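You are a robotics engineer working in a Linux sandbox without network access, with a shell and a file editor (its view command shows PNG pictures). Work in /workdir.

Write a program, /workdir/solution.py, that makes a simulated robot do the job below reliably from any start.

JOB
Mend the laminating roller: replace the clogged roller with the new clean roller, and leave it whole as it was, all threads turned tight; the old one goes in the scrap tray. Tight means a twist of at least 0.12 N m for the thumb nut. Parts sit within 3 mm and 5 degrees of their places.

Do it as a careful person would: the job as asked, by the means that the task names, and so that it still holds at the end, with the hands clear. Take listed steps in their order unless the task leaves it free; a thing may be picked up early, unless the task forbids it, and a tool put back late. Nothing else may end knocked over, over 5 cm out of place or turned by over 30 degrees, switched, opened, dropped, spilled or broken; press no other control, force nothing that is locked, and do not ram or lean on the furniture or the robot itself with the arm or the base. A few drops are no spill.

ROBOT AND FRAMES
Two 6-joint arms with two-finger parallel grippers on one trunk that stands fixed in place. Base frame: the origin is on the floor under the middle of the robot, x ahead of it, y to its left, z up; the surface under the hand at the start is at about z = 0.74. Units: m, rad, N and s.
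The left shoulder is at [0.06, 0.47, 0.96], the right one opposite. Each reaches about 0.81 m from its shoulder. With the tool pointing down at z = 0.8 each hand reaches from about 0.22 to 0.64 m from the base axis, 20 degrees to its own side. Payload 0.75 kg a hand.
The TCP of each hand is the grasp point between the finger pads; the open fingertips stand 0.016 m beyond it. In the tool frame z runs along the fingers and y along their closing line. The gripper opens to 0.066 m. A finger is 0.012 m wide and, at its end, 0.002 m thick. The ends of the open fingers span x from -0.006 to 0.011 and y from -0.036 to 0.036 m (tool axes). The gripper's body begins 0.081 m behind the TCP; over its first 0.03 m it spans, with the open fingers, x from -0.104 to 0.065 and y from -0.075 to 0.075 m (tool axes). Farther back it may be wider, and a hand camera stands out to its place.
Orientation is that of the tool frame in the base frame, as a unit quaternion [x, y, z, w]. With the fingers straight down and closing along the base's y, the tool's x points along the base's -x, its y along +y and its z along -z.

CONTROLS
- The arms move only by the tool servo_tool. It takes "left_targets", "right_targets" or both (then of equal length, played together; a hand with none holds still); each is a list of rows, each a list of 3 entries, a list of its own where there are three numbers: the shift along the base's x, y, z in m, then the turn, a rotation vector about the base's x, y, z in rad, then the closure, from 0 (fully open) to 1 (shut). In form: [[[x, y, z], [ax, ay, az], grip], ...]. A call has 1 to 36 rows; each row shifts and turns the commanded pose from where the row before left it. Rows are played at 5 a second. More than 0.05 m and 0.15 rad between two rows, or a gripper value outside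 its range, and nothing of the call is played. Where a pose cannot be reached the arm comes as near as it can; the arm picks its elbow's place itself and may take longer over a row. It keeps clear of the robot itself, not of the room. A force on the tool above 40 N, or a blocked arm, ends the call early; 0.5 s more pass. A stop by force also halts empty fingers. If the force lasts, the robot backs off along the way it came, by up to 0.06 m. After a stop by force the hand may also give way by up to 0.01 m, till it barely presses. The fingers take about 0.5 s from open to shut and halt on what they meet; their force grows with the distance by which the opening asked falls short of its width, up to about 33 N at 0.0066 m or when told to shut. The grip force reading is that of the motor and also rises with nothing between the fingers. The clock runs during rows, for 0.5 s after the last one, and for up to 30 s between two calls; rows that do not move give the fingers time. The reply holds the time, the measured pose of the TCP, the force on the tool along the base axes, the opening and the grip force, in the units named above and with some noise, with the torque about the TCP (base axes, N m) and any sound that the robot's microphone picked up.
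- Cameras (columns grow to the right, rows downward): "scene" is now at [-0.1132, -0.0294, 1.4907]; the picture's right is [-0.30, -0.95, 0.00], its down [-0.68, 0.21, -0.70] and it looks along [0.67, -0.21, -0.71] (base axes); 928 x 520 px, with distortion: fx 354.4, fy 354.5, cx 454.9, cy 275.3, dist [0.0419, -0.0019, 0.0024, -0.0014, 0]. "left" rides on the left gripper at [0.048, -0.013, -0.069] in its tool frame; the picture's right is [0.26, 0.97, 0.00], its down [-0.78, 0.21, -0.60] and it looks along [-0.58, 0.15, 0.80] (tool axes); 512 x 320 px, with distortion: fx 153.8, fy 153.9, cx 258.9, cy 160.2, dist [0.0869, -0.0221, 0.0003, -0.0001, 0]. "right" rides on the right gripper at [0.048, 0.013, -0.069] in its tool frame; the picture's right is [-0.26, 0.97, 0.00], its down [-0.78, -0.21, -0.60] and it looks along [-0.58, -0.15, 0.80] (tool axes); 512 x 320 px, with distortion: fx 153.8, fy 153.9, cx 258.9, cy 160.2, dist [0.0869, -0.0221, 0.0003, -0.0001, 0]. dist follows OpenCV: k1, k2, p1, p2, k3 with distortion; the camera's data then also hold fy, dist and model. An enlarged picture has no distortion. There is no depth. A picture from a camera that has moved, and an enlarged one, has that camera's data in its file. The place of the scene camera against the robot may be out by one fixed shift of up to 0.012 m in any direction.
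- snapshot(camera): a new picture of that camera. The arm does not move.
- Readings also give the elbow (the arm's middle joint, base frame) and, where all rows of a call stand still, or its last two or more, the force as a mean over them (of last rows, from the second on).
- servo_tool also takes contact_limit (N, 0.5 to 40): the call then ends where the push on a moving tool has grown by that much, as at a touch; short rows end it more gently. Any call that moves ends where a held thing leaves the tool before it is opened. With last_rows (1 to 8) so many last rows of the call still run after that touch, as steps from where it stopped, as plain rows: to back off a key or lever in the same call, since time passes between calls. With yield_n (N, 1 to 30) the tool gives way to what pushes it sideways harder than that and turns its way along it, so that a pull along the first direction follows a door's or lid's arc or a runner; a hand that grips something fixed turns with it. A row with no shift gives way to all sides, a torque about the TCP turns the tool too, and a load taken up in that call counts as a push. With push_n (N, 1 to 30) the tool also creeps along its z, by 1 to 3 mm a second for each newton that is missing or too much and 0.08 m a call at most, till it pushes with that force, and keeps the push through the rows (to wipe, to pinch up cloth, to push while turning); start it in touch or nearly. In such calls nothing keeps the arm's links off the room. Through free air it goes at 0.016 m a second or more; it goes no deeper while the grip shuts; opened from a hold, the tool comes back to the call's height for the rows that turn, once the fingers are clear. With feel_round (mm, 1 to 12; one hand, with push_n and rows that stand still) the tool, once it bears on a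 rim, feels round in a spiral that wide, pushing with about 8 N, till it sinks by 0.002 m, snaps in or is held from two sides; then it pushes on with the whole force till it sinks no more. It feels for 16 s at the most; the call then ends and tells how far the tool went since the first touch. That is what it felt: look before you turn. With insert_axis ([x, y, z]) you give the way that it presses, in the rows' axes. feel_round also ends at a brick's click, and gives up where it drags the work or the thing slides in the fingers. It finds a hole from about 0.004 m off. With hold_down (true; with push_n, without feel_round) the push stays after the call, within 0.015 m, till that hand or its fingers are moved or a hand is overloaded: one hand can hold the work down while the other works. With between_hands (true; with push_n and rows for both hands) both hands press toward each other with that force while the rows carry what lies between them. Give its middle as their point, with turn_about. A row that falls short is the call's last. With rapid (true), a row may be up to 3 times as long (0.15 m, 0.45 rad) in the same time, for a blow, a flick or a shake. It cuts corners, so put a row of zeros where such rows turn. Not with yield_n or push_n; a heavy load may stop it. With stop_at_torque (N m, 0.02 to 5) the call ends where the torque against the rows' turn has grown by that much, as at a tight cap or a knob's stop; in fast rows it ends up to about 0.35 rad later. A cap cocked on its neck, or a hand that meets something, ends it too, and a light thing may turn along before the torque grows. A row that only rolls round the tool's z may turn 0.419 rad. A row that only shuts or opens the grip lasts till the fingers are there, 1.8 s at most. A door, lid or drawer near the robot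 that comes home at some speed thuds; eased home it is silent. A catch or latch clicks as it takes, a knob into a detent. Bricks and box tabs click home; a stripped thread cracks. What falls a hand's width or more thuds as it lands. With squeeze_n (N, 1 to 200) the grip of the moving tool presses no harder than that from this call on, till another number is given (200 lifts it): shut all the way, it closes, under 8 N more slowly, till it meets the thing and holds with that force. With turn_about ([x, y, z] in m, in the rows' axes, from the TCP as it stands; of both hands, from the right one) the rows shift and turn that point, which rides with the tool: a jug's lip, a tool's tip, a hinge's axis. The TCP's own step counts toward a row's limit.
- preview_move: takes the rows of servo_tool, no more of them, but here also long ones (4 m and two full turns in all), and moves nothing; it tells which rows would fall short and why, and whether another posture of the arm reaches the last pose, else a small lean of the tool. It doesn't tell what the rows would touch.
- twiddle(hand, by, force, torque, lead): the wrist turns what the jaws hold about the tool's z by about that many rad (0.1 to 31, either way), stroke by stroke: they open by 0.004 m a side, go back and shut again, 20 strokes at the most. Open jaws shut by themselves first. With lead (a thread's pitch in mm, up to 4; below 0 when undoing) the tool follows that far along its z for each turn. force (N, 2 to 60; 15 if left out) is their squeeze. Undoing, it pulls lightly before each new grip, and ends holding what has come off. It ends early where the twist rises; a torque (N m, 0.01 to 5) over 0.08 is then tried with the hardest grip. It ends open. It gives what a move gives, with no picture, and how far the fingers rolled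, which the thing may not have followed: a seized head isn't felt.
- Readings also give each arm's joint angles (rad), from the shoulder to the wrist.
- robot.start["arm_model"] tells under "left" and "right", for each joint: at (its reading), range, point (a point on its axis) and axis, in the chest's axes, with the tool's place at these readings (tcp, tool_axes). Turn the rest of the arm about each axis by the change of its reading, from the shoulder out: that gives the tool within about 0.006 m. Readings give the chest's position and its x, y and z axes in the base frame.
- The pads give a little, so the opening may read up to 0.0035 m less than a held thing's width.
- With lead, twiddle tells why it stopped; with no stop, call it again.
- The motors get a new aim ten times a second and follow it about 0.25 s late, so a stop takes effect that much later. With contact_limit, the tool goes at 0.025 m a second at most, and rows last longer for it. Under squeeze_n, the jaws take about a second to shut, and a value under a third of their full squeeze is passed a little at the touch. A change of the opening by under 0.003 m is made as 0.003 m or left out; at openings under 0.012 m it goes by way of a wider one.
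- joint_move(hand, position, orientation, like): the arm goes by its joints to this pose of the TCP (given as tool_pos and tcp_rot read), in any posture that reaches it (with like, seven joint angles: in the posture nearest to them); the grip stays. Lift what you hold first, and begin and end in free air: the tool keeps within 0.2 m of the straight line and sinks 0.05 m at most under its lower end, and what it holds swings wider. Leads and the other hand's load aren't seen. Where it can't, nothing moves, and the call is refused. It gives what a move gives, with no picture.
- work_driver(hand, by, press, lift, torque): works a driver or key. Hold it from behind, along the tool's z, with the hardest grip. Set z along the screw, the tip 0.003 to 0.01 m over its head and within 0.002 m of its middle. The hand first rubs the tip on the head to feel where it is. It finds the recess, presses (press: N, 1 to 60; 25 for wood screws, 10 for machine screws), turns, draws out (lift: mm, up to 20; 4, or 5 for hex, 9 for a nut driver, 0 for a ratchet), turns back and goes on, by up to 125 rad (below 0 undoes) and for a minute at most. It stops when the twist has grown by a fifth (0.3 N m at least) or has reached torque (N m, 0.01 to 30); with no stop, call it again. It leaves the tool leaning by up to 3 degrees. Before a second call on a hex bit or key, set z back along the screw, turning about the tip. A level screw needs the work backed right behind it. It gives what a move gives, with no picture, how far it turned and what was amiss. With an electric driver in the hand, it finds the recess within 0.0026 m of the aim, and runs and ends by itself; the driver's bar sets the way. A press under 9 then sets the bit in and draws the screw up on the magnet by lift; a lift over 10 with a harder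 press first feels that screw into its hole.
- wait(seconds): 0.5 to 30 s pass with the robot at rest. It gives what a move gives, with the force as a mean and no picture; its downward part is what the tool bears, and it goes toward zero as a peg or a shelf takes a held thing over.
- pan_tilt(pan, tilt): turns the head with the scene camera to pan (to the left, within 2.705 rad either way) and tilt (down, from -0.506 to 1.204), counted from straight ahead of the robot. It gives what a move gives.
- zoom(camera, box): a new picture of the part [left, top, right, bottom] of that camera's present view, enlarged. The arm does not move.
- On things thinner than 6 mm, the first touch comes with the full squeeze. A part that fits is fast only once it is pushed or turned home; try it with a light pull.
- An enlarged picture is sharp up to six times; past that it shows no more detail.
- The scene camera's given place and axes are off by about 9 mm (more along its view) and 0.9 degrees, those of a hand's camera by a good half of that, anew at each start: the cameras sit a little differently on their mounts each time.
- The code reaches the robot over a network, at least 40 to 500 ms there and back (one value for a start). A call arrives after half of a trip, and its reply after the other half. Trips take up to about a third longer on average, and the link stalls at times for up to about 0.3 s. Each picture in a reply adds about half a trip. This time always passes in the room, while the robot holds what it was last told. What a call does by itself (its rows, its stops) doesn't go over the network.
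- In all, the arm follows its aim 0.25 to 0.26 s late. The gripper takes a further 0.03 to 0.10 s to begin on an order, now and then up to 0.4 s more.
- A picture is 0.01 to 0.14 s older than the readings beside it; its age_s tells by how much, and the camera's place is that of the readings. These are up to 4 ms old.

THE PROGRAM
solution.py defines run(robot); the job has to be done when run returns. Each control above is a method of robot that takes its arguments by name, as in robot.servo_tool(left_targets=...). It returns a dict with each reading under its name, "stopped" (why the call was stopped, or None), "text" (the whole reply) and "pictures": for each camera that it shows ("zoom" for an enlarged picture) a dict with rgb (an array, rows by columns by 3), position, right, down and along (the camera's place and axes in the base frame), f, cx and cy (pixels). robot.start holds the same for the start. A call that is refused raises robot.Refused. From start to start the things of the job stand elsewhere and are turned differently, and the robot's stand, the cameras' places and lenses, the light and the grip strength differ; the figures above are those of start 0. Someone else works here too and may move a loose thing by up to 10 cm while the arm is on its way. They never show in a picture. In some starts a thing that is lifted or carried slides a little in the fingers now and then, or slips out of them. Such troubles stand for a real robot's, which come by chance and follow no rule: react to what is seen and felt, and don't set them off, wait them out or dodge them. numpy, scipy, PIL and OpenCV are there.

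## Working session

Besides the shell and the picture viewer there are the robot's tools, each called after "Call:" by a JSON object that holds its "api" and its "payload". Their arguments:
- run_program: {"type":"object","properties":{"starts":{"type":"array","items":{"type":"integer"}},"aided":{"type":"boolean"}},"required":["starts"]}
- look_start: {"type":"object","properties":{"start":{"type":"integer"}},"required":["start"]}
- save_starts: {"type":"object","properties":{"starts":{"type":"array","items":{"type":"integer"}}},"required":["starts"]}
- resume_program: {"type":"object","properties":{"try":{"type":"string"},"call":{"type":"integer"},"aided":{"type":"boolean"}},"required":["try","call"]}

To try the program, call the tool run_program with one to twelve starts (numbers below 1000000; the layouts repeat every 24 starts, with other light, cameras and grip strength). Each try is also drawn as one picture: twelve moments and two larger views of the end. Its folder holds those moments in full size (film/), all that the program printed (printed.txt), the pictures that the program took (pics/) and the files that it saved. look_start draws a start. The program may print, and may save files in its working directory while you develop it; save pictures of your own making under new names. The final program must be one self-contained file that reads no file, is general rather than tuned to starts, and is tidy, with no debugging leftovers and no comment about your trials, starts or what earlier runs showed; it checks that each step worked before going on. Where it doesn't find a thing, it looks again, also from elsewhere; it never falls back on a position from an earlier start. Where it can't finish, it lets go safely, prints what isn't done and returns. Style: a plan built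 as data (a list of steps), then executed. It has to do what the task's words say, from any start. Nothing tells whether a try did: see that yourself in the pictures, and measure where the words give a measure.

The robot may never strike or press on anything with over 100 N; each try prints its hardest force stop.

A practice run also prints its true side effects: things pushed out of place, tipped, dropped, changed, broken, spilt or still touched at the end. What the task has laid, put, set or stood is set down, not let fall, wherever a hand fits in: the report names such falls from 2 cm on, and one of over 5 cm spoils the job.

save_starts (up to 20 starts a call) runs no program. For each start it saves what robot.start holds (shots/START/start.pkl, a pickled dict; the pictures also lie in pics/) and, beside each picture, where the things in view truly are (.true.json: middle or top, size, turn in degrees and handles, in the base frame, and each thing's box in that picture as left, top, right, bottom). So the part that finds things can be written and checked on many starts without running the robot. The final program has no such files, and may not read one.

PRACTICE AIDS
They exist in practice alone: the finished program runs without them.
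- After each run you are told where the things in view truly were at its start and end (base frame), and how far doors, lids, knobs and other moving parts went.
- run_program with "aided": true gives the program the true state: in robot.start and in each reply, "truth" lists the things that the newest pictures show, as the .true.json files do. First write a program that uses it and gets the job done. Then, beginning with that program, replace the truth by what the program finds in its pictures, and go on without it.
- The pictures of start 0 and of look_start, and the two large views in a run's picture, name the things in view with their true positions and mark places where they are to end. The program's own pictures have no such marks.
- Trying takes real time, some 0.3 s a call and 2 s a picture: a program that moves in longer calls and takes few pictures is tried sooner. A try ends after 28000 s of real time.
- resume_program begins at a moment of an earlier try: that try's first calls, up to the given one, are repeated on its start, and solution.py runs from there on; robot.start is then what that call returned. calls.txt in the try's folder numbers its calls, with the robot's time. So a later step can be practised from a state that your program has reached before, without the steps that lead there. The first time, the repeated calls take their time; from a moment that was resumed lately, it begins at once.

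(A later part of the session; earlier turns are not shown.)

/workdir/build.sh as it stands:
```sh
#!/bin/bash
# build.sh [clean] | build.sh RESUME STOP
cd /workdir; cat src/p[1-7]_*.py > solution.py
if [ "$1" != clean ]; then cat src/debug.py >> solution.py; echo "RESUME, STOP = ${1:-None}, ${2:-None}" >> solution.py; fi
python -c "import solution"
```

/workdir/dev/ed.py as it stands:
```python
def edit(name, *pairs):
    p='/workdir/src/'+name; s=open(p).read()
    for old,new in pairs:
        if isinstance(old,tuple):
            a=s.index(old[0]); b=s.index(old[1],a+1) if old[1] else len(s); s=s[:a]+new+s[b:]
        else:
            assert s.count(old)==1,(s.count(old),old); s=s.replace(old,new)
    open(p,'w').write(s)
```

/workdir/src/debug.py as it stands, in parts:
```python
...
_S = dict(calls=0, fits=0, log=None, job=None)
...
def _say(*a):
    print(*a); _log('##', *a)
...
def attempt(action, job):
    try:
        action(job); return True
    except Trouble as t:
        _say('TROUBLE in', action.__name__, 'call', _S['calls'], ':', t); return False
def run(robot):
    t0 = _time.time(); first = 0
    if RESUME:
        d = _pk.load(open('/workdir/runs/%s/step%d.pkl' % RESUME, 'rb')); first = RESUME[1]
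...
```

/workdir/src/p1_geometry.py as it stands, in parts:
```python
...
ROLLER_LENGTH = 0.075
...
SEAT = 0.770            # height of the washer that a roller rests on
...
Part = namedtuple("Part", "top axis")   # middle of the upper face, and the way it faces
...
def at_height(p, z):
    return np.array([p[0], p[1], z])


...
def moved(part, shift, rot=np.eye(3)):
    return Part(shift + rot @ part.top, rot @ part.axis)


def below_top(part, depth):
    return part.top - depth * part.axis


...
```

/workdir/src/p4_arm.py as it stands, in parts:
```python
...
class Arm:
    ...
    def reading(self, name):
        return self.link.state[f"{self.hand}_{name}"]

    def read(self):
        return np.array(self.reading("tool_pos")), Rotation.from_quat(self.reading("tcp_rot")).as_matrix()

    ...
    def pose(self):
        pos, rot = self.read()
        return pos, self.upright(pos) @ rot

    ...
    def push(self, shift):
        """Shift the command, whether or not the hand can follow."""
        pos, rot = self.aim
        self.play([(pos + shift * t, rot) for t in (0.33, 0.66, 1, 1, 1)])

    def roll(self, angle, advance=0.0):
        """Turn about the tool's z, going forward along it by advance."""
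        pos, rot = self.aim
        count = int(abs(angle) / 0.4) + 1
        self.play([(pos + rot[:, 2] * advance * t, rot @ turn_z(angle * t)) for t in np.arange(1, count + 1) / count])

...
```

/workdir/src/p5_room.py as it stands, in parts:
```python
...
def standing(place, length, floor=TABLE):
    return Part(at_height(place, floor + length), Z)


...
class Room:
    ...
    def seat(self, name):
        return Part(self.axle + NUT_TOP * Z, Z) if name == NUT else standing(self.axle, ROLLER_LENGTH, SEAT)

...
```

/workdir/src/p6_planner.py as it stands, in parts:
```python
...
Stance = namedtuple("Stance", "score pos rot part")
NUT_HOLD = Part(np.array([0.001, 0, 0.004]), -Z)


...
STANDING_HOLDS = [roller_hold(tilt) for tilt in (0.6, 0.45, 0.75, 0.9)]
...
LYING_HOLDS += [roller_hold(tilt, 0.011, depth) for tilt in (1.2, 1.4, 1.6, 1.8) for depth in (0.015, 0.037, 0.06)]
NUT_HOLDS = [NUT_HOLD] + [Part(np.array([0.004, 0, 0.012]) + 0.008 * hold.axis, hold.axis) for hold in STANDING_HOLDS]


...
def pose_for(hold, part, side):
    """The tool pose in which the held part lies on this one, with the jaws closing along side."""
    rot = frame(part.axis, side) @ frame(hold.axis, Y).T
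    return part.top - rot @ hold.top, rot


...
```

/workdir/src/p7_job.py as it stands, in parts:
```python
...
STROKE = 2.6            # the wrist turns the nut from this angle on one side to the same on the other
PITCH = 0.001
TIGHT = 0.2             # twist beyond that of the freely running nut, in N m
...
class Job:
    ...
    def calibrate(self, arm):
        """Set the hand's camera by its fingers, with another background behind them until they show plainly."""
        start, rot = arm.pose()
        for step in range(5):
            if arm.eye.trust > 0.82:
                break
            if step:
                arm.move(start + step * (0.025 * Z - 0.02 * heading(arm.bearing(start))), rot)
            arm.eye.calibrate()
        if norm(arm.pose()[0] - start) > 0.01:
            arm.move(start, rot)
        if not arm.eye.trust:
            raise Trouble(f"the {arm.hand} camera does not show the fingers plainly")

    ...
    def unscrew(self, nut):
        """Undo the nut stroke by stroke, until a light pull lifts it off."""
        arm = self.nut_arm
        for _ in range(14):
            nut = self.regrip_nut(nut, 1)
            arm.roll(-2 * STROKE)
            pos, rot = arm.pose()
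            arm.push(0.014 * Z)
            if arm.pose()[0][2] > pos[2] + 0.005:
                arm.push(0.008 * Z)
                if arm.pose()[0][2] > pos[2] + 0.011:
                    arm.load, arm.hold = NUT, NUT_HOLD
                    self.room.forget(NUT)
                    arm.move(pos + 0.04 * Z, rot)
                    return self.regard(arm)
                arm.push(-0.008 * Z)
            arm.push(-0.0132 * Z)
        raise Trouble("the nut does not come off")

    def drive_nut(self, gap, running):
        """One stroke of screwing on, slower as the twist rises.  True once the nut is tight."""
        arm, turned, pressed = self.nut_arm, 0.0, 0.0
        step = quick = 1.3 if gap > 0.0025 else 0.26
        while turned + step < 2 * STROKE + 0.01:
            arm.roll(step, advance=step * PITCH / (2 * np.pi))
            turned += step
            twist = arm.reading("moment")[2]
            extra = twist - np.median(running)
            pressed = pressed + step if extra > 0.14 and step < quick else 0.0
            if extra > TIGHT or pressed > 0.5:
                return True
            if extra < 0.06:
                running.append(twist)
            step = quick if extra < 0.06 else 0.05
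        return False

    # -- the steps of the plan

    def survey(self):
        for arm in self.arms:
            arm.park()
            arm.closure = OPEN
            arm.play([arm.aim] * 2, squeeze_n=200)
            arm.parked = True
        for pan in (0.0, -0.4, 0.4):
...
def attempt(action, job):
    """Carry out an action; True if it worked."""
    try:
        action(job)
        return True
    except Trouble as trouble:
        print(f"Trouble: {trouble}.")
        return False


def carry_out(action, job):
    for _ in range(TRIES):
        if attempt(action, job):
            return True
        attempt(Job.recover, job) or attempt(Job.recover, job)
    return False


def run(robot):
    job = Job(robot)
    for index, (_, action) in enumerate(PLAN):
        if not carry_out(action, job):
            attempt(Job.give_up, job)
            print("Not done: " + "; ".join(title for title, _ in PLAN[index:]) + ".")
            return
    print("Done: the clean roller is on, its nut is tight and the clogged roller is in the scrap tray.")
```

```bash
cd /workdir; for s in 50 52 54 55 57 58 64 67 68 70; do echo == $s; awk '/> grip/{g=1} g&&/fit/{last=$0} /< grip/{print; g=0; n=1; next} n&&/fit/{print; n=0}' runs/027_start$s/log.txt | cut -c1-200 | grep -A1 "thumb nut"; done; ls runs/027_start50 | head -50; cat runs/027_start50/printed.txt
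```

```text
== 50
  < grip left thumb nut tilt 0.00 score 1.44 q [-46.3  30.  109.8   0.   42.  -12.7] offset [0.  0.  2.2]
  fit 34 ('brass',) off [ 4.3 -4.4 -0.8] top [ 8.4 -4.4 54. ] axis [ -1.3   1.2 -57.3] foot [ 8.7 -4.8 68. ] agree 0.76
  < grip left thumb nut tilt 0.00 score 1.44 q [-45.8  29.6 110.4   0.7  41.6   9.3] offset [0.  0.  2.5]
  fit 37 ('brass',) off [-1.  -0.   1.7] top [ 0.  -0.   5.7] axis [  0.3   0.2 -57.3] foot [-0.1 -0.1 19.7] agree 0.94
== 52
  < grip left thumb nut tilt 0.00 score 1.44 q [-54.1  31.7 107.2  -0.9  43.5   3. ] offset [-2.6  0.7  0.3]
  fit 34 ('brass',) off [ 1.1 -0.1 -0.9] top [ 2.1 -0.1  3.1] axis [ -0.6  -1.6 -57.3] foot [ 2.3  0.3 17.1] agree 0.94
== 54
  < grip right thumb nut tilt 0.00 score 1.44 q [52.1 39.5 91.1 -3.  50.  -1.9] offset [-2.6  0.3  1.4]
  fit 34 ('brass',) off [-1.3 -0.2 -1.1] top [-0.3 -0.2  2.9] axis [ -1.   -2.2 -57.3] foot [-0.1  0.3 16.9] agree 0.88
== 55
  < grip right thumb nut tilt 0.00 score 1.44 q [ 55.3  33.4 104.3  -5.1  40.9   3.4] offset [-4.8 -3.7 -1.9]
  fit 36 ('brass',) off [ 0.3 -0.3  0.6] top [ 1.3 -0.3  4.6] axis [ -1.5  -1.2 -57.3] foot [ 1.6 -0.1 18.6] agree 0.94
== 57
  < grip right thumb nut tilt 0.00 score 1.44 q [65.8 43.1 83.6 -4.2 53.2  0.8] offset [0.  0.  0.4]
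  fit 37 ('brass',) off [-1.5 -0.2  2.1] top [-0.5 -0.2  6.1] axis [ -0.6  -0.2 -57.3] foot [-0.4 -0.1 20.1] agree 0.97
== 58
  < grip right thumb nut tilt 0.00 score 1.44 q [ 60.   33.8 102.9  -1.4  43.9   4.8] offset [-5.4 -1.3 -0.4]
  fit 32 ('brass',) off [ 0.4 -0.1  0.6] top [ 1.4 -0.1  4.6] axis [ -1.    0.6 -57.3] foot [ 1.6 -0.3 18.6] agree 1.00
== 64
  < grip right thumb nut tilt 0.00 score 1.42 q [ 54.3  32.9 104.   -2.4  42.  -22.4] offset [0.  0.  2.1]
  fit 37 ('brass',) off [ 3.3  1.3 -0.8] top [ 6.   2.2 54.2] axis [  1.9  -2.1 -57.2] foot [ 5.6  2.7 68.2] agree 0.85
  < grip right thumb nut tilt 0.00 score 1.42 q [ 54.6  32.8 104.4  -2.3  42.  -22.1] offset [0.  0.  2.3]
  fit 40 ('brass',) off [-1.3 -0.5  0.7] top [-0.3 -0.5  4.7] axis [ -0.9  -1.  -57.3] foot [-0.1 -0.3 18.7] agree 0.96
== 67
  < grip right thumb nut tilt 0.00 score 1.44 q [46.  35.5 99.  -0.4 44.4  1.3] offset [ 3.6 -2.6  1.3]
  fit 30 ('brass',) off [-1.  -0.   0.8] top [ 0.  -0.   4.8] axis [ -1.   -0.1 -57.3] foot [ 0.3  0.  18.8] agree 0.75
== 68
  < grip left thumb nut tilt 0.00 score 1.44 q [-60.7  34.5 100.4  -1.1  43.8  -3.5] offset [1.6 4.5 2.2]
  fit 33 ('brass',) off [-0.5  0.2  1.3] top [0.5 0.2 5.3] axis [ -0.5   0.9 -57.3] foot [ 0.6  0.  19.3] agree 0.92
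== 70
  < grip right thumb nut tilt 0.00 score 1.43 q [ 38.   38.   93.1   8.2  48.4 -23.5] offset [-2.9 -8.6  5. ]
  fit 34 ('brass',) off [-0.5  0.1  0.9] top [0.5 0.1 4.9] axis [ -1.8   1.  -57.3] foot [ 1.  -0.2 18.9] agree 0.90
calls.txt
film
film.png
fit001.pkl
fit002.pkl
fit003.pkl
fit004.pkl
fit005.pkl
fit006.pkl
fit007.pkl
fit008.pkl
fit009.pkl
fit010.pkl
fit011.pkl
fit012.pkl
fit013.pkl
fit014.pkl
fit015.pkl
fit016.pkl
fit017.pkl
fit018.pkl
fit019.pkl
fit020.pkl
fit021.pkl
fit022.pkl
fit023.pkl
fit024.pkl
fit025.pkl
fit026.pkl
fit027.pkl
fit028.pkl
fit029.pkl
fit030.pkl
fit031.pkl
fit032.pkl
fit033.pkl
fit034.pkl
fit035.pkl
fit036.pkl
fit037.pkl
fit038.pkl
fit039.pkl
fit040.pkl
fit041.pkl
fit042.pkl
fit043.pkl
fit044.pkl
fit045.pkl
fit046.pkl
fit047.pkl
  fed clean roller hops 2 foot-tip [ 0.1 -0.1 -7.4]
TROUBLE in screw_nut_on call 248 : the thumb nut slipped out of the fingers
  fed thumb nut hops 3 foot-tip [-0.   1.6 -3.9]
DONE calls 483 sim 748 real 1072
```

```bash
cd /workdir; for d in runs/026_* runs/027_*; do echo -n "${d: -7} "; grep -A1 "unscrew/move" $d/log.txt | grep fit | cut -c1-160; done; sed -n 98,112p runs/027_start67/log.txt | cut -c1-200
```

```text
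start48   fit 13 ('brass',) off [-0.8 -0.5  0.7] top [ 0.2 -0.5  4.7] axis [  1.1  -1.  -57.3] foot [-0.  -0.3 18.7] agree 0.92
start56   fit 13 ('brass',) off [ 0.4 -0.4  0.5] top [ 1.4 -0.4  4.5] axis [ -1.7  -0.  -57.3] foot [ 1.8 -0.4 18.5] agree 0.94
start57   fit 13 ('brass',) off [-0.5 -0.1 -1.1] top [ 0.5 -0.1  2.9] axis [  0.2  -0.4 -57.3] foot [ 0.5 -0.  16.9] agree 0.97
start63   fit 14 ('brass',) off [-1.  -0.4  0.6] top [ 0.  -0.4  4.6] axis [ -0.7  -0.1 -57.3] foot [ 0.2 -0.4 18.6] agree 0.91
start66   fit 13 ('brass',) off [-0.9 -0.3  1.5] top [ 0.1 -0.3  5.5] axis [  0.1  -0.8 -57.3] foot [ 0.  -0.1 19.5] agree 0.92
start68   fit 13 ('brass',) off [-1.5  0.2  0.4] top [-0.5  0.2  4.4] axis [  0.1   1.  -57.3] foot [-0.6 -0.1 18.4] agree 0.95
start50   fit 13 ('brass',) off [0.6 0.4 0.3] top [1.6 0.4 4.3] axis [ -0.2   0.1 -57.3] foot [ 1.6  0.4 18.3] agree 0.91
start52   fit 13 ('brass',) off [-0.7  0.1 -0.1] top [0.3 0.1 3.9] axis [ -0.6  -0.3 -57.3] foot [ 0.5  0.1 17.9] agree 0.88
start54   fit 13 ('brass',) off [-0.4 -0.   0.4] top [ 0.6 -0.   4.4] axis [  0.    0.  -57.3] foot [ 0.6 -0.  18.4] agree 0.83
start55   fit 18 ('brass',) off [-0.6 -0.3  1.4] top [ 0.4 -0.3  5.4] axis [ -1.4  -0.6 -57.3] foot [ 0.8 -0.2 19.4] agree 0.95
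start57   fit 13 ('brass',) off [-0.7 -0.1  0.9] top [ 0.3 -0.1  4.9] axis [ -0.6  -0.5 -57.3] foot [ 0.5 -0.  18.9] agree 0.95
start58   fit 13 ('brass',) off [-0.6 -0.2  1.2] top [ 0.4 -0.2  5.2] axis [ -1.1  -0.7 -57.3] foot [ 0.7 -0.1 19.2] agree 1.00
start64   fit 13 ('brass',) off [ 0.   0.2 -0.9] top [1.  0.2 3.1] axis [  0.9  -1.2 -57.3] foot [ 0.8  0.5 17.1] agree 0.86
start67   fit 13 ('brass',) off [-2.  -0.3  6.2] top [-1.  -0.3 10.2] axis [ -6.4   2.8 -56.9] foot [ 0.6 -1.  24.1] agree 0.92
start68   fit 14 ('brass',) off [-1.7  0.3  1.4] top [-0.7  0.3  5.4] axis [ -0.7   2.1 -57.3] foot [-0.5 -0.2 19.4] agree 0.94
start70   fit 13 ('brass',) off [-0.8 -0.2  1.3] top [ 0.2 -0.2  5.3] axis [ -0.7   0.  -57.3] foot [ 0.3 -0.2 19.3] agree 0.94
77 145 r regrip_nut/jaws [ 474.3 -133.5  869.6] F [2.2, 0.9, -0.3] Mz 0.06 w 0.0224  
78 148 r unscrew/roll [ 473.6 -132.5  870.6] F [-0.8, 0.6, 1.2] Mz -0.07 w 0.0224  
79 150 r unscrew/push [ 473.1 -132.8  871.8] F [0.7, 1.8, -16.0] Mz -0.09 w 0.0224  
80 152 r unscrew/push [ 473.4 -132.7  871.6] F [1.4, 2.0, -0.3] Mz -0.03 w 0.0224  
81 154 r regrip_nut/jaws [ 473.5 -133.2  871.7] F [-2.4, -0.8, -1.2] Mz -0.06 w 0.0364  
82 157 r regrip_nut/roll [ 474.8 -133.   871. ] F [3.0, 2.5, -0.5] Mz 0.05 w 0.0364  
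> sight
  fit 12 ('brass',) off [-1.6 -0.2  0.7] top [-0.9 -0.5  5.3] axis [ -0.2   0.5 -57.3] foot [-0.8 -0.6 19.3] agree 0.86
  < sight [ 474.1 -133.7  865.7] lean [-2.2  0.1  0. ]
84 159 r regrip_nut/settle [ 473.7 -134.3  869.5] F [0.3, 0.4, -1.1] Mz 0.02 w 0.0364  
85 161 r regrip_nut/jaws [ 473.8 -134.5  869.6] F [-2.2, -0.3, 0.4] Mz 0.09 w 0.0224  
86 164 r unscrew/roll [ 472.6 -132.8  870.6] F [-0.7, 1.7, -1.0] Mz -0.02 w 0.0224  
87 166 r unscrew/push [ 470.1 -134.6  876.3] F [-0.1, 0.1, -3.3] Mz -0.03 w 0.0224  
88 168 r unscrew/push [ 471.  -134.3  882.4] F [-0.8, 0.3, -3.3] Mz -0.04 w 0.0224  
89 170 r unscrew/move [ 471.3 -134.   909.7] F [0.6, 0.1, -1.3] Mz -0.01 w 0.0224  
```

```bash
cd /workdir; grep -n -B14 -A25 "TROUBLE.*sticks" runs/027_start64/log.txt | cut -c1-200; for d in runs/027_*; do echo "${d: -7} "; grep -B1 -A5 "fed clean" $d/log.txt | grep -v "##" | cut -c1-150; done | head -40
```

```text
274-> feel_down
275-233 381 l feel_down/nudge [426.5 -80.7 912.1] F [3.3, -4.9, 0.9] Mz 0.0 w 0.024  
276-234 382 l feel_down/nudge [426.4 -80.6 910.3] F [3.5, -4.9, 0.8] Mz 0.01 w 0.024  
277-235 383 l feel_down/nudge [426.3 -80.4 908.8] F [3.4, -4.5, 0.3] Mz 0.01 w 0.024  
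278-236 384 l feel_down/nudge [426.2 -79.3 907.1] F [3.3, -4.1, 0.2] Mz -0.02 w 0.024  
279-237 385 l feel_down/nudge [425.9 -78.3 904.5] F [3.3, -4.4, -0.1] Mz -0.01 w 0.024  
280-238 386 l feel_down/nudge [425.1 -78.5 901.6] F [3.5, -3.6, 0.1] Mz 0.03 w 0.0237  
281-239 387 l feel_down/nudge [425.6 -78.6 900.5] F [2.6, -3.3, 0.8] Mz 0.01 w 0.0237  
282-240 388 l feel_down/nudge [426.1 -79.  899.1] F [2.2, -1.6, 1.7] Mz 0.03 w 0.0237  
283-  < feel_down aim [425.7 -79.3 905.2] touch None end [ 0.4  0.3 -6.1]
284-  fit 29 ('steel',) off [-1.6  0.5  1.3] top [-16.9   0.6 -20.8] axis [-34.    1.  -46.1] foot [27.6 -0.7 39.6] agree 0.86
285-##   fed clean roller hops 4 foot-tip [ 0.5 -0.9 -6.2]
286-244 390 l put_clean_roller_on/move [426.  -79.  883.7] F [1.1, -0.4, 3.5] Mz 0.01 w 0.0237  
287-245 393 l put_clean_roller_on/move [426.1 -79.7 877.4] F [-8.9, 12.6, 6.5] Mz 0.04 w 0.023  
288:## TROUBLE in put_clean_roller_on call 245 : the clean roller sticks on the axle
289-246 396 l recover/move [424.6 -79.8 926.4] F [-2.2, 3.2, -2.5] Mz 0.06 w 0.023  
290-  fit 30 ('steel',) off [ 0.3 -0.2 -0.5] top [-16.5   0.4 -21.3] axis [-34.7   0.5 -45.6] foot [28.8 -0.2 38.4] agree 0.96
291-248 398 l travel/move [426.9 -79.3 926.4] F [4.4, -5.2, -0.2] Mz 0.01 w 0.023  
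292-  fit 31 ('steel',) off [-0.8 -0.2  0.6] top [-17.3   0.2 -20.7] axis [-35.3   0.2 -45.1] foot [28.9 -0.1 38.3] agree 0.79
293-252 401 l feed/move [424.3 -75.1 906.9] F [-0.6, 0.5, -2.0] Mz 0.01 w 0.023  
294-253 402 l feed/settle [424.9 -77.  909.3] F [1.2, -3.2, -1.4] Mz 0.02 w 0.023  
295-> feel_down
296-254 403 l feel_down/nudge [425.6 -77.7 910. ] F [-0.5, -0.6, -1.6] Mz 0.03 w 0.023  
297-255 404 l feel_down/nudge [425.9 -79.  911. ] F [0.5, -2.4, -0.7] Mz 0.04 w 0.023  
298-  < feel_down aim [424.9 -77.3 905. ] touch [ 1.  -1.7  6. ] end [ 1.  -1.7  6. ]
299-256 406 l feed/move [425.  -77.1 913.8] F [-2.1, 2.3, -2.1] Mz 0.06 w 0.023  
300-257 408 l feed/move [426.  -77.8 914.4] F [1.3, -2.1, -1.8] Mz 0.01 w 0.023  
301-258 409 l feed/settle [426.3 -77.1 912.2] F [3.7, -3.3, 0.1] Mz 0.03 w 0.023  
302-259 410 l feed/settle [423.9 -76.5 910.2] F [0.3, -1.5, -0.8] Mz -0.01 w 0.023  
303-260 411 l feed/settle [425.  -77.2 910.9] F [1.7, -3.1, -0.4] Mz 0.05 w 0.023  
304-> feel_down
305-261 412 l feel_down/nudge [425.2 -77.7 911.2] F [1.8, -2.4, -0.9] Mz 0.06 w 0.023  
306-262 414 l feel_down/nudge [426.1 -76.8 908.2] F [2.8, -3.1, -0.4] Mz 0.03 w 0.023  
307-263 414 l feel_down/nudge [426.3 -76.9 907.7] F [3.3, -4.3, 0.5] Mz 0.04 w 0.023  
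308-264 416 l feel_down/nudge [425.3 -76.9 906.3] F [3.0, -3.9, 0.0] Mz -0.01 w 0.023  
309-265 416 l feel_down/nudge [423.9 -77.7 903.8] F [3.0, -3.3, 1.6] Mz 0.0 w 0.023  
310-266 418 l feel_down/nudge [424.8 -76.6 900.1] F [1.8, -2.8, -0.2] Mz 0.0 w 0.023  
311-267 419 l feel_down/nudge [424.3 -77.1 900.4] F [2.0, -1.9, 0.7] Mz 0.03 w 0.023  
312-268 420 l feel_down/nudge [424.5 -76.8 896.3] F [2.0, -3.1, 0.6] Mz 0.01 w 0.023  
313-  < feel_down aim [424.9 -76.8 905. ] touch None end [-0.4  0.  -8.7]
start50 
  fit 29 ('steel',) off [0.2 0.1 0. ] top [-10.6  -0.2 -25.5] axis [-25.7  -0.3 -51.2] foot [23.   0.3 41.5] agree 0.84
220 379 r put_clean_roller_on/move [422.4  72.9 886.8] F [-1.6, -1.8, -2.0] Mz 0.01 w 0.0234  
221 381 r put_clean_roller_on/move [423.1  73.  871.3] F [-1.3, -0.2, -1.1] Mz 0.01 w 0.0234  
222 383 r put_clean_roller_on/move [423.7  73.3 854.9] F [3.1, 3.4, 0.1] Mz 0.02 w 0.0234  
223 386 r put_clean_roller_on/move [423.2  73.2 837.6] F [-0.1, 0.3, -1.5] Mz -0.03 w 0.0231  
> lower
start52 
  fit 29 ('steel',) off [-0.1  0.1  0.1] top [-11.9  -0.1 -23.2] axis [-24.7  -0.  -51.7] foot [20.4 -0.1 44.5] agree 0.88
200 333 l put_clean_roller_on/move [425.5  76.  878.8] F [0.4, -0.7, -0.2] Mz 0.04 w 0.0241  
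201 335 l put_clean_roller_on/move [425.9  75.6 862.8] F [-0.5, -0.3, -1.4] Mz -0.02 w 0.0241  
202 338 l put_clean_roller_on/move [425.9  75.7 844.8] F [2.7, -4.0, 0.0] Mz -0.06 w 0.0241  
203 340 l put_clean_roller_on/move [426.1  75.2 829.4] F [1.9, -1.0, -0.8] Mz 0.02 w 0.0241  
> lower
start54 
  fit 29 ('steel',) off [-0.9  0.4  0.5] top [-12.3   0.5 -23.3] axis [-28.5   0.7 -49.7] foot [24.9 -0.4 41.8] agree 0.84
201 331 r put_clean_roller_on/move [475.  -80.6 882. ] F [-0.4, -0.8, -0.2] Mz 0.0 w 0.0238  
202 333 r put_clean_roller_on/move [474.3 -81.1 865.3] F [0.7, -0.3, 0.7] Mz 0.06 w 0.0238  
203 336 r put_clean_roller_on/move [474.3 -81.4 846.6] F [-0.6, -0.9, 1.2] Mz 0.05 w 0.0238  
204 338 r put_clean_roller_on/move [473.9 -81.2 828. ] F [-0.8, -1.1, -0.1] Mz 0.04 w 0.0238  
> lower
start55 
  fit 31 ('steel',) off [-0.4  0.1  0.3] top [-11.5  -0.2 -24.5] axis [-25.5  -0.2 -51.3] foot [21.9  0.  42.7] agree 0.87
229 396 r put_clean_roller_on/move [ 421.6 -127.3  879.3] F [-0.8, 0.3, -2.0] Mz -0.01 w 0.0241  
230 398 r put_clean_roller_on/move [ 421.4 -127.3  862.6] F [-1.6, -2.1, 0.3] Mz 0.13 w 0.0241  
231 400 r put_clean_roller_on/move [ 421.4 -127.9  845.1] F [-0.4, -0.2, 2.3] Mz 0.0 w 0.0241  
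232 403 r put_clean_roller_on/move [ 421.6 -127.9  825.7] F [-0.3, -1.3, 1.0] Mz 0.07 w 0.0241  
> lower
start57 
  fit 32 ('steel',) off [-0.7 -0.3  0.3] top [-14.3  -0.5 -23.5] axis [-27.1  -0.8 -50.5] foot [21.1  0.6 42.6] agree 0.83
258 445 l put_clean_roller_on/move [420.7 -32.5 886.1] F [-1.0, 1.0, -2.2] Mz 0.04 w 0.0232  
259 447 l put_clean_roller_on/move [421.8 -32.6 870.2] F [1.1, -1.8, 0.5] Mz 0.05 w 0.0232  
260 450 l put_clean_roller_on/move [421.5 -32.2 853.4] F [0.0, 0.8, 0.4] Mz -0.04 w 0.0232  
261 452 l put_clean_roller_on/move [421.8 -31.6 834.3] F [-0.2, 0.1, 0.3] Mz -0.03 w 0.0232  
> lower
start58 
  fit 27 ('steel',) off [-1.4 -0.2  1.5] top [-10.8  -0.2 -25.1] axis [-25.7  -0.2 -51.2] foot [22.8  0.1 41.9] agree 0.90
189 346 r put_clean_roller_on/move [424.7 -79.2 877.3] F [2.6, 1.8, -0.6] Mz -0.03 w 0.0232  
190 349 r put_clean_roller_on/move [424.3 -79.2 860.3] F [2.7, 1.3, -0.3] Mz 0.01 w 0.0232  
191 351 r put_clean_roller_on/move [424.5 -79.6 844.5] F [1.0, 0.8, 0.9] Mz 0.01 w 0.0232  
```

```bash
cd /workdir; cp -r src /tmp/src_027; python - <<'E'
exec(open('/workdir/dev/ed.py').read())
edit('p7_job.py',
('''            if arm.pose()[0][2] > pos[2] + 0.005:
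                arm.push(0.008 * Z)
''','''            if arm.pose()[0][2] > pos[2] + 0.005 or arm.reading("ft_force")[2] > -7:
                arm.push(0.014 * Z)
'''),
('''                arm.push(-0.008 * Z)
''','''                arm.push(-0.014 * Z)
'''),
(('    def drive_nut(','    # -- the steps'),'''    def drive_nut(self, gap, running):
        """One stroke of screwing on, slower as the twist rises.  True once the nut is tight."""
        arm, turned, pressed = self.nut_arm, 0.0, 0.0
        quick = 1.3 if gap > 0.0025 else 0.26
        step = quick if gap > 0.0025 else 0.07
        while turned + step < 2 * STROKE + 0.01:
            arm.roll(step, advance=step * PITCH / (2 * np.pi))
            turned += step
            twist = arm.reading("moment")[2]
            extra = twist - np.median(running)
            pressed = pressed + step if extra > 0.14 and step < quick else 0.0
            if extra > TIGHT or pressed > 0.5:
                return True
            if extra < 0.06:
                running.append(twist)
            step = min(2 * step, quick) if extra < 0.06 else 0.05
        return False

'''),
('''            start, rot = arm.pose()
            pos = at_height(start, seat.top[2] - (rot @ arm.hold.top)[2])
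            for height in np.linspace(start[2] - pos[2], 0.009, 5)[1:]:
''','''            foot = below_top(moved(arm.hold, *arm.pose()), ROLLER_LENGTH)
            pos, rot = pose_for(arm.hold, standing(foot, ROLLER_LENGTH, SEAT), self.roller_side)
            for height in np.linspace(foot[2] - SEAT, 0.009, 5)[1:]:
'''),
('''    except Trouble as trouble:
        print(f"Trouble''','''    except Exception as trouble:
        print(f"Trouble'''),
('attempt(Job.give_up, job)','carry_out(Job.give_up, job)'),
)
edit('p6_planner.py',
('''NUT_HOLD = Part(np.array([0.001, 0, 0.004]), -Z)
''','''NUT_HOLD = Part(np.array([0.001, 0, 0.004]), -Z)       # for turning: near the wrist's axis
'''),
('''NUT_HOLDS = [NUT_HOLD] + [Part(np.array([0.004, 0, 0.012]) + 0.008 * hold.axis, hold.axis) for hold in STANDING_HOLDS]
''','''NUT_HOLDS = [Part(np.array([0.0028, 0, 0.004]), -Z)]    # for carrying: in the middle of the pads
NUT_HOLDS += [Part(np.array([0.004, 0, 0.012]) + 0.008 * hold.axis, hold.axis) for hold in STANDING_HOLDS]
'''))
edit('debug.py',
('''        _say('TROUBLE in', action.__name__, 'call', _S['calls'], ':', t); return False
''','''        _say('TROUBLE in', action.__name__, 'call', _S['calls'], ':', t); return False
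    except Exception:
        _say('EXCEPTION', _tb.format_exc()[-900:]); return False
'''),
('attempt(Job.give_up, job)','carry_out(Job.give_up, job)'),
)
E
grep -n "drive_nut" src/p7_job.py; ./build.sh None None
```

```text
345:    def drive_nut(self, gap, running):
513:            tight = self.drive_nut(0 if was_tight else gap, running)
```

```bash
cd /workdir; python - <<'E'
exec(open('/workdir/dev/ed.py').read())
edit('p7_job.py',
('''pose_for(arm.hold, standing(foot, ROLLER_LENGTH, SEAT), self.roller_side)
            for height in np.linspace(foot[2] - SEAT, 0.009, 5)[1:]:
''','''pose_for(arm.hold, Part(at_height(foot, seat.top[2]), Z), self.roller_side)
            for height in np.linspace(arm.pose()[0][2] - pos[2], 0.009, 5)[1:]:
'''))
E
./build.sh None None
```

```text
(no output)
```

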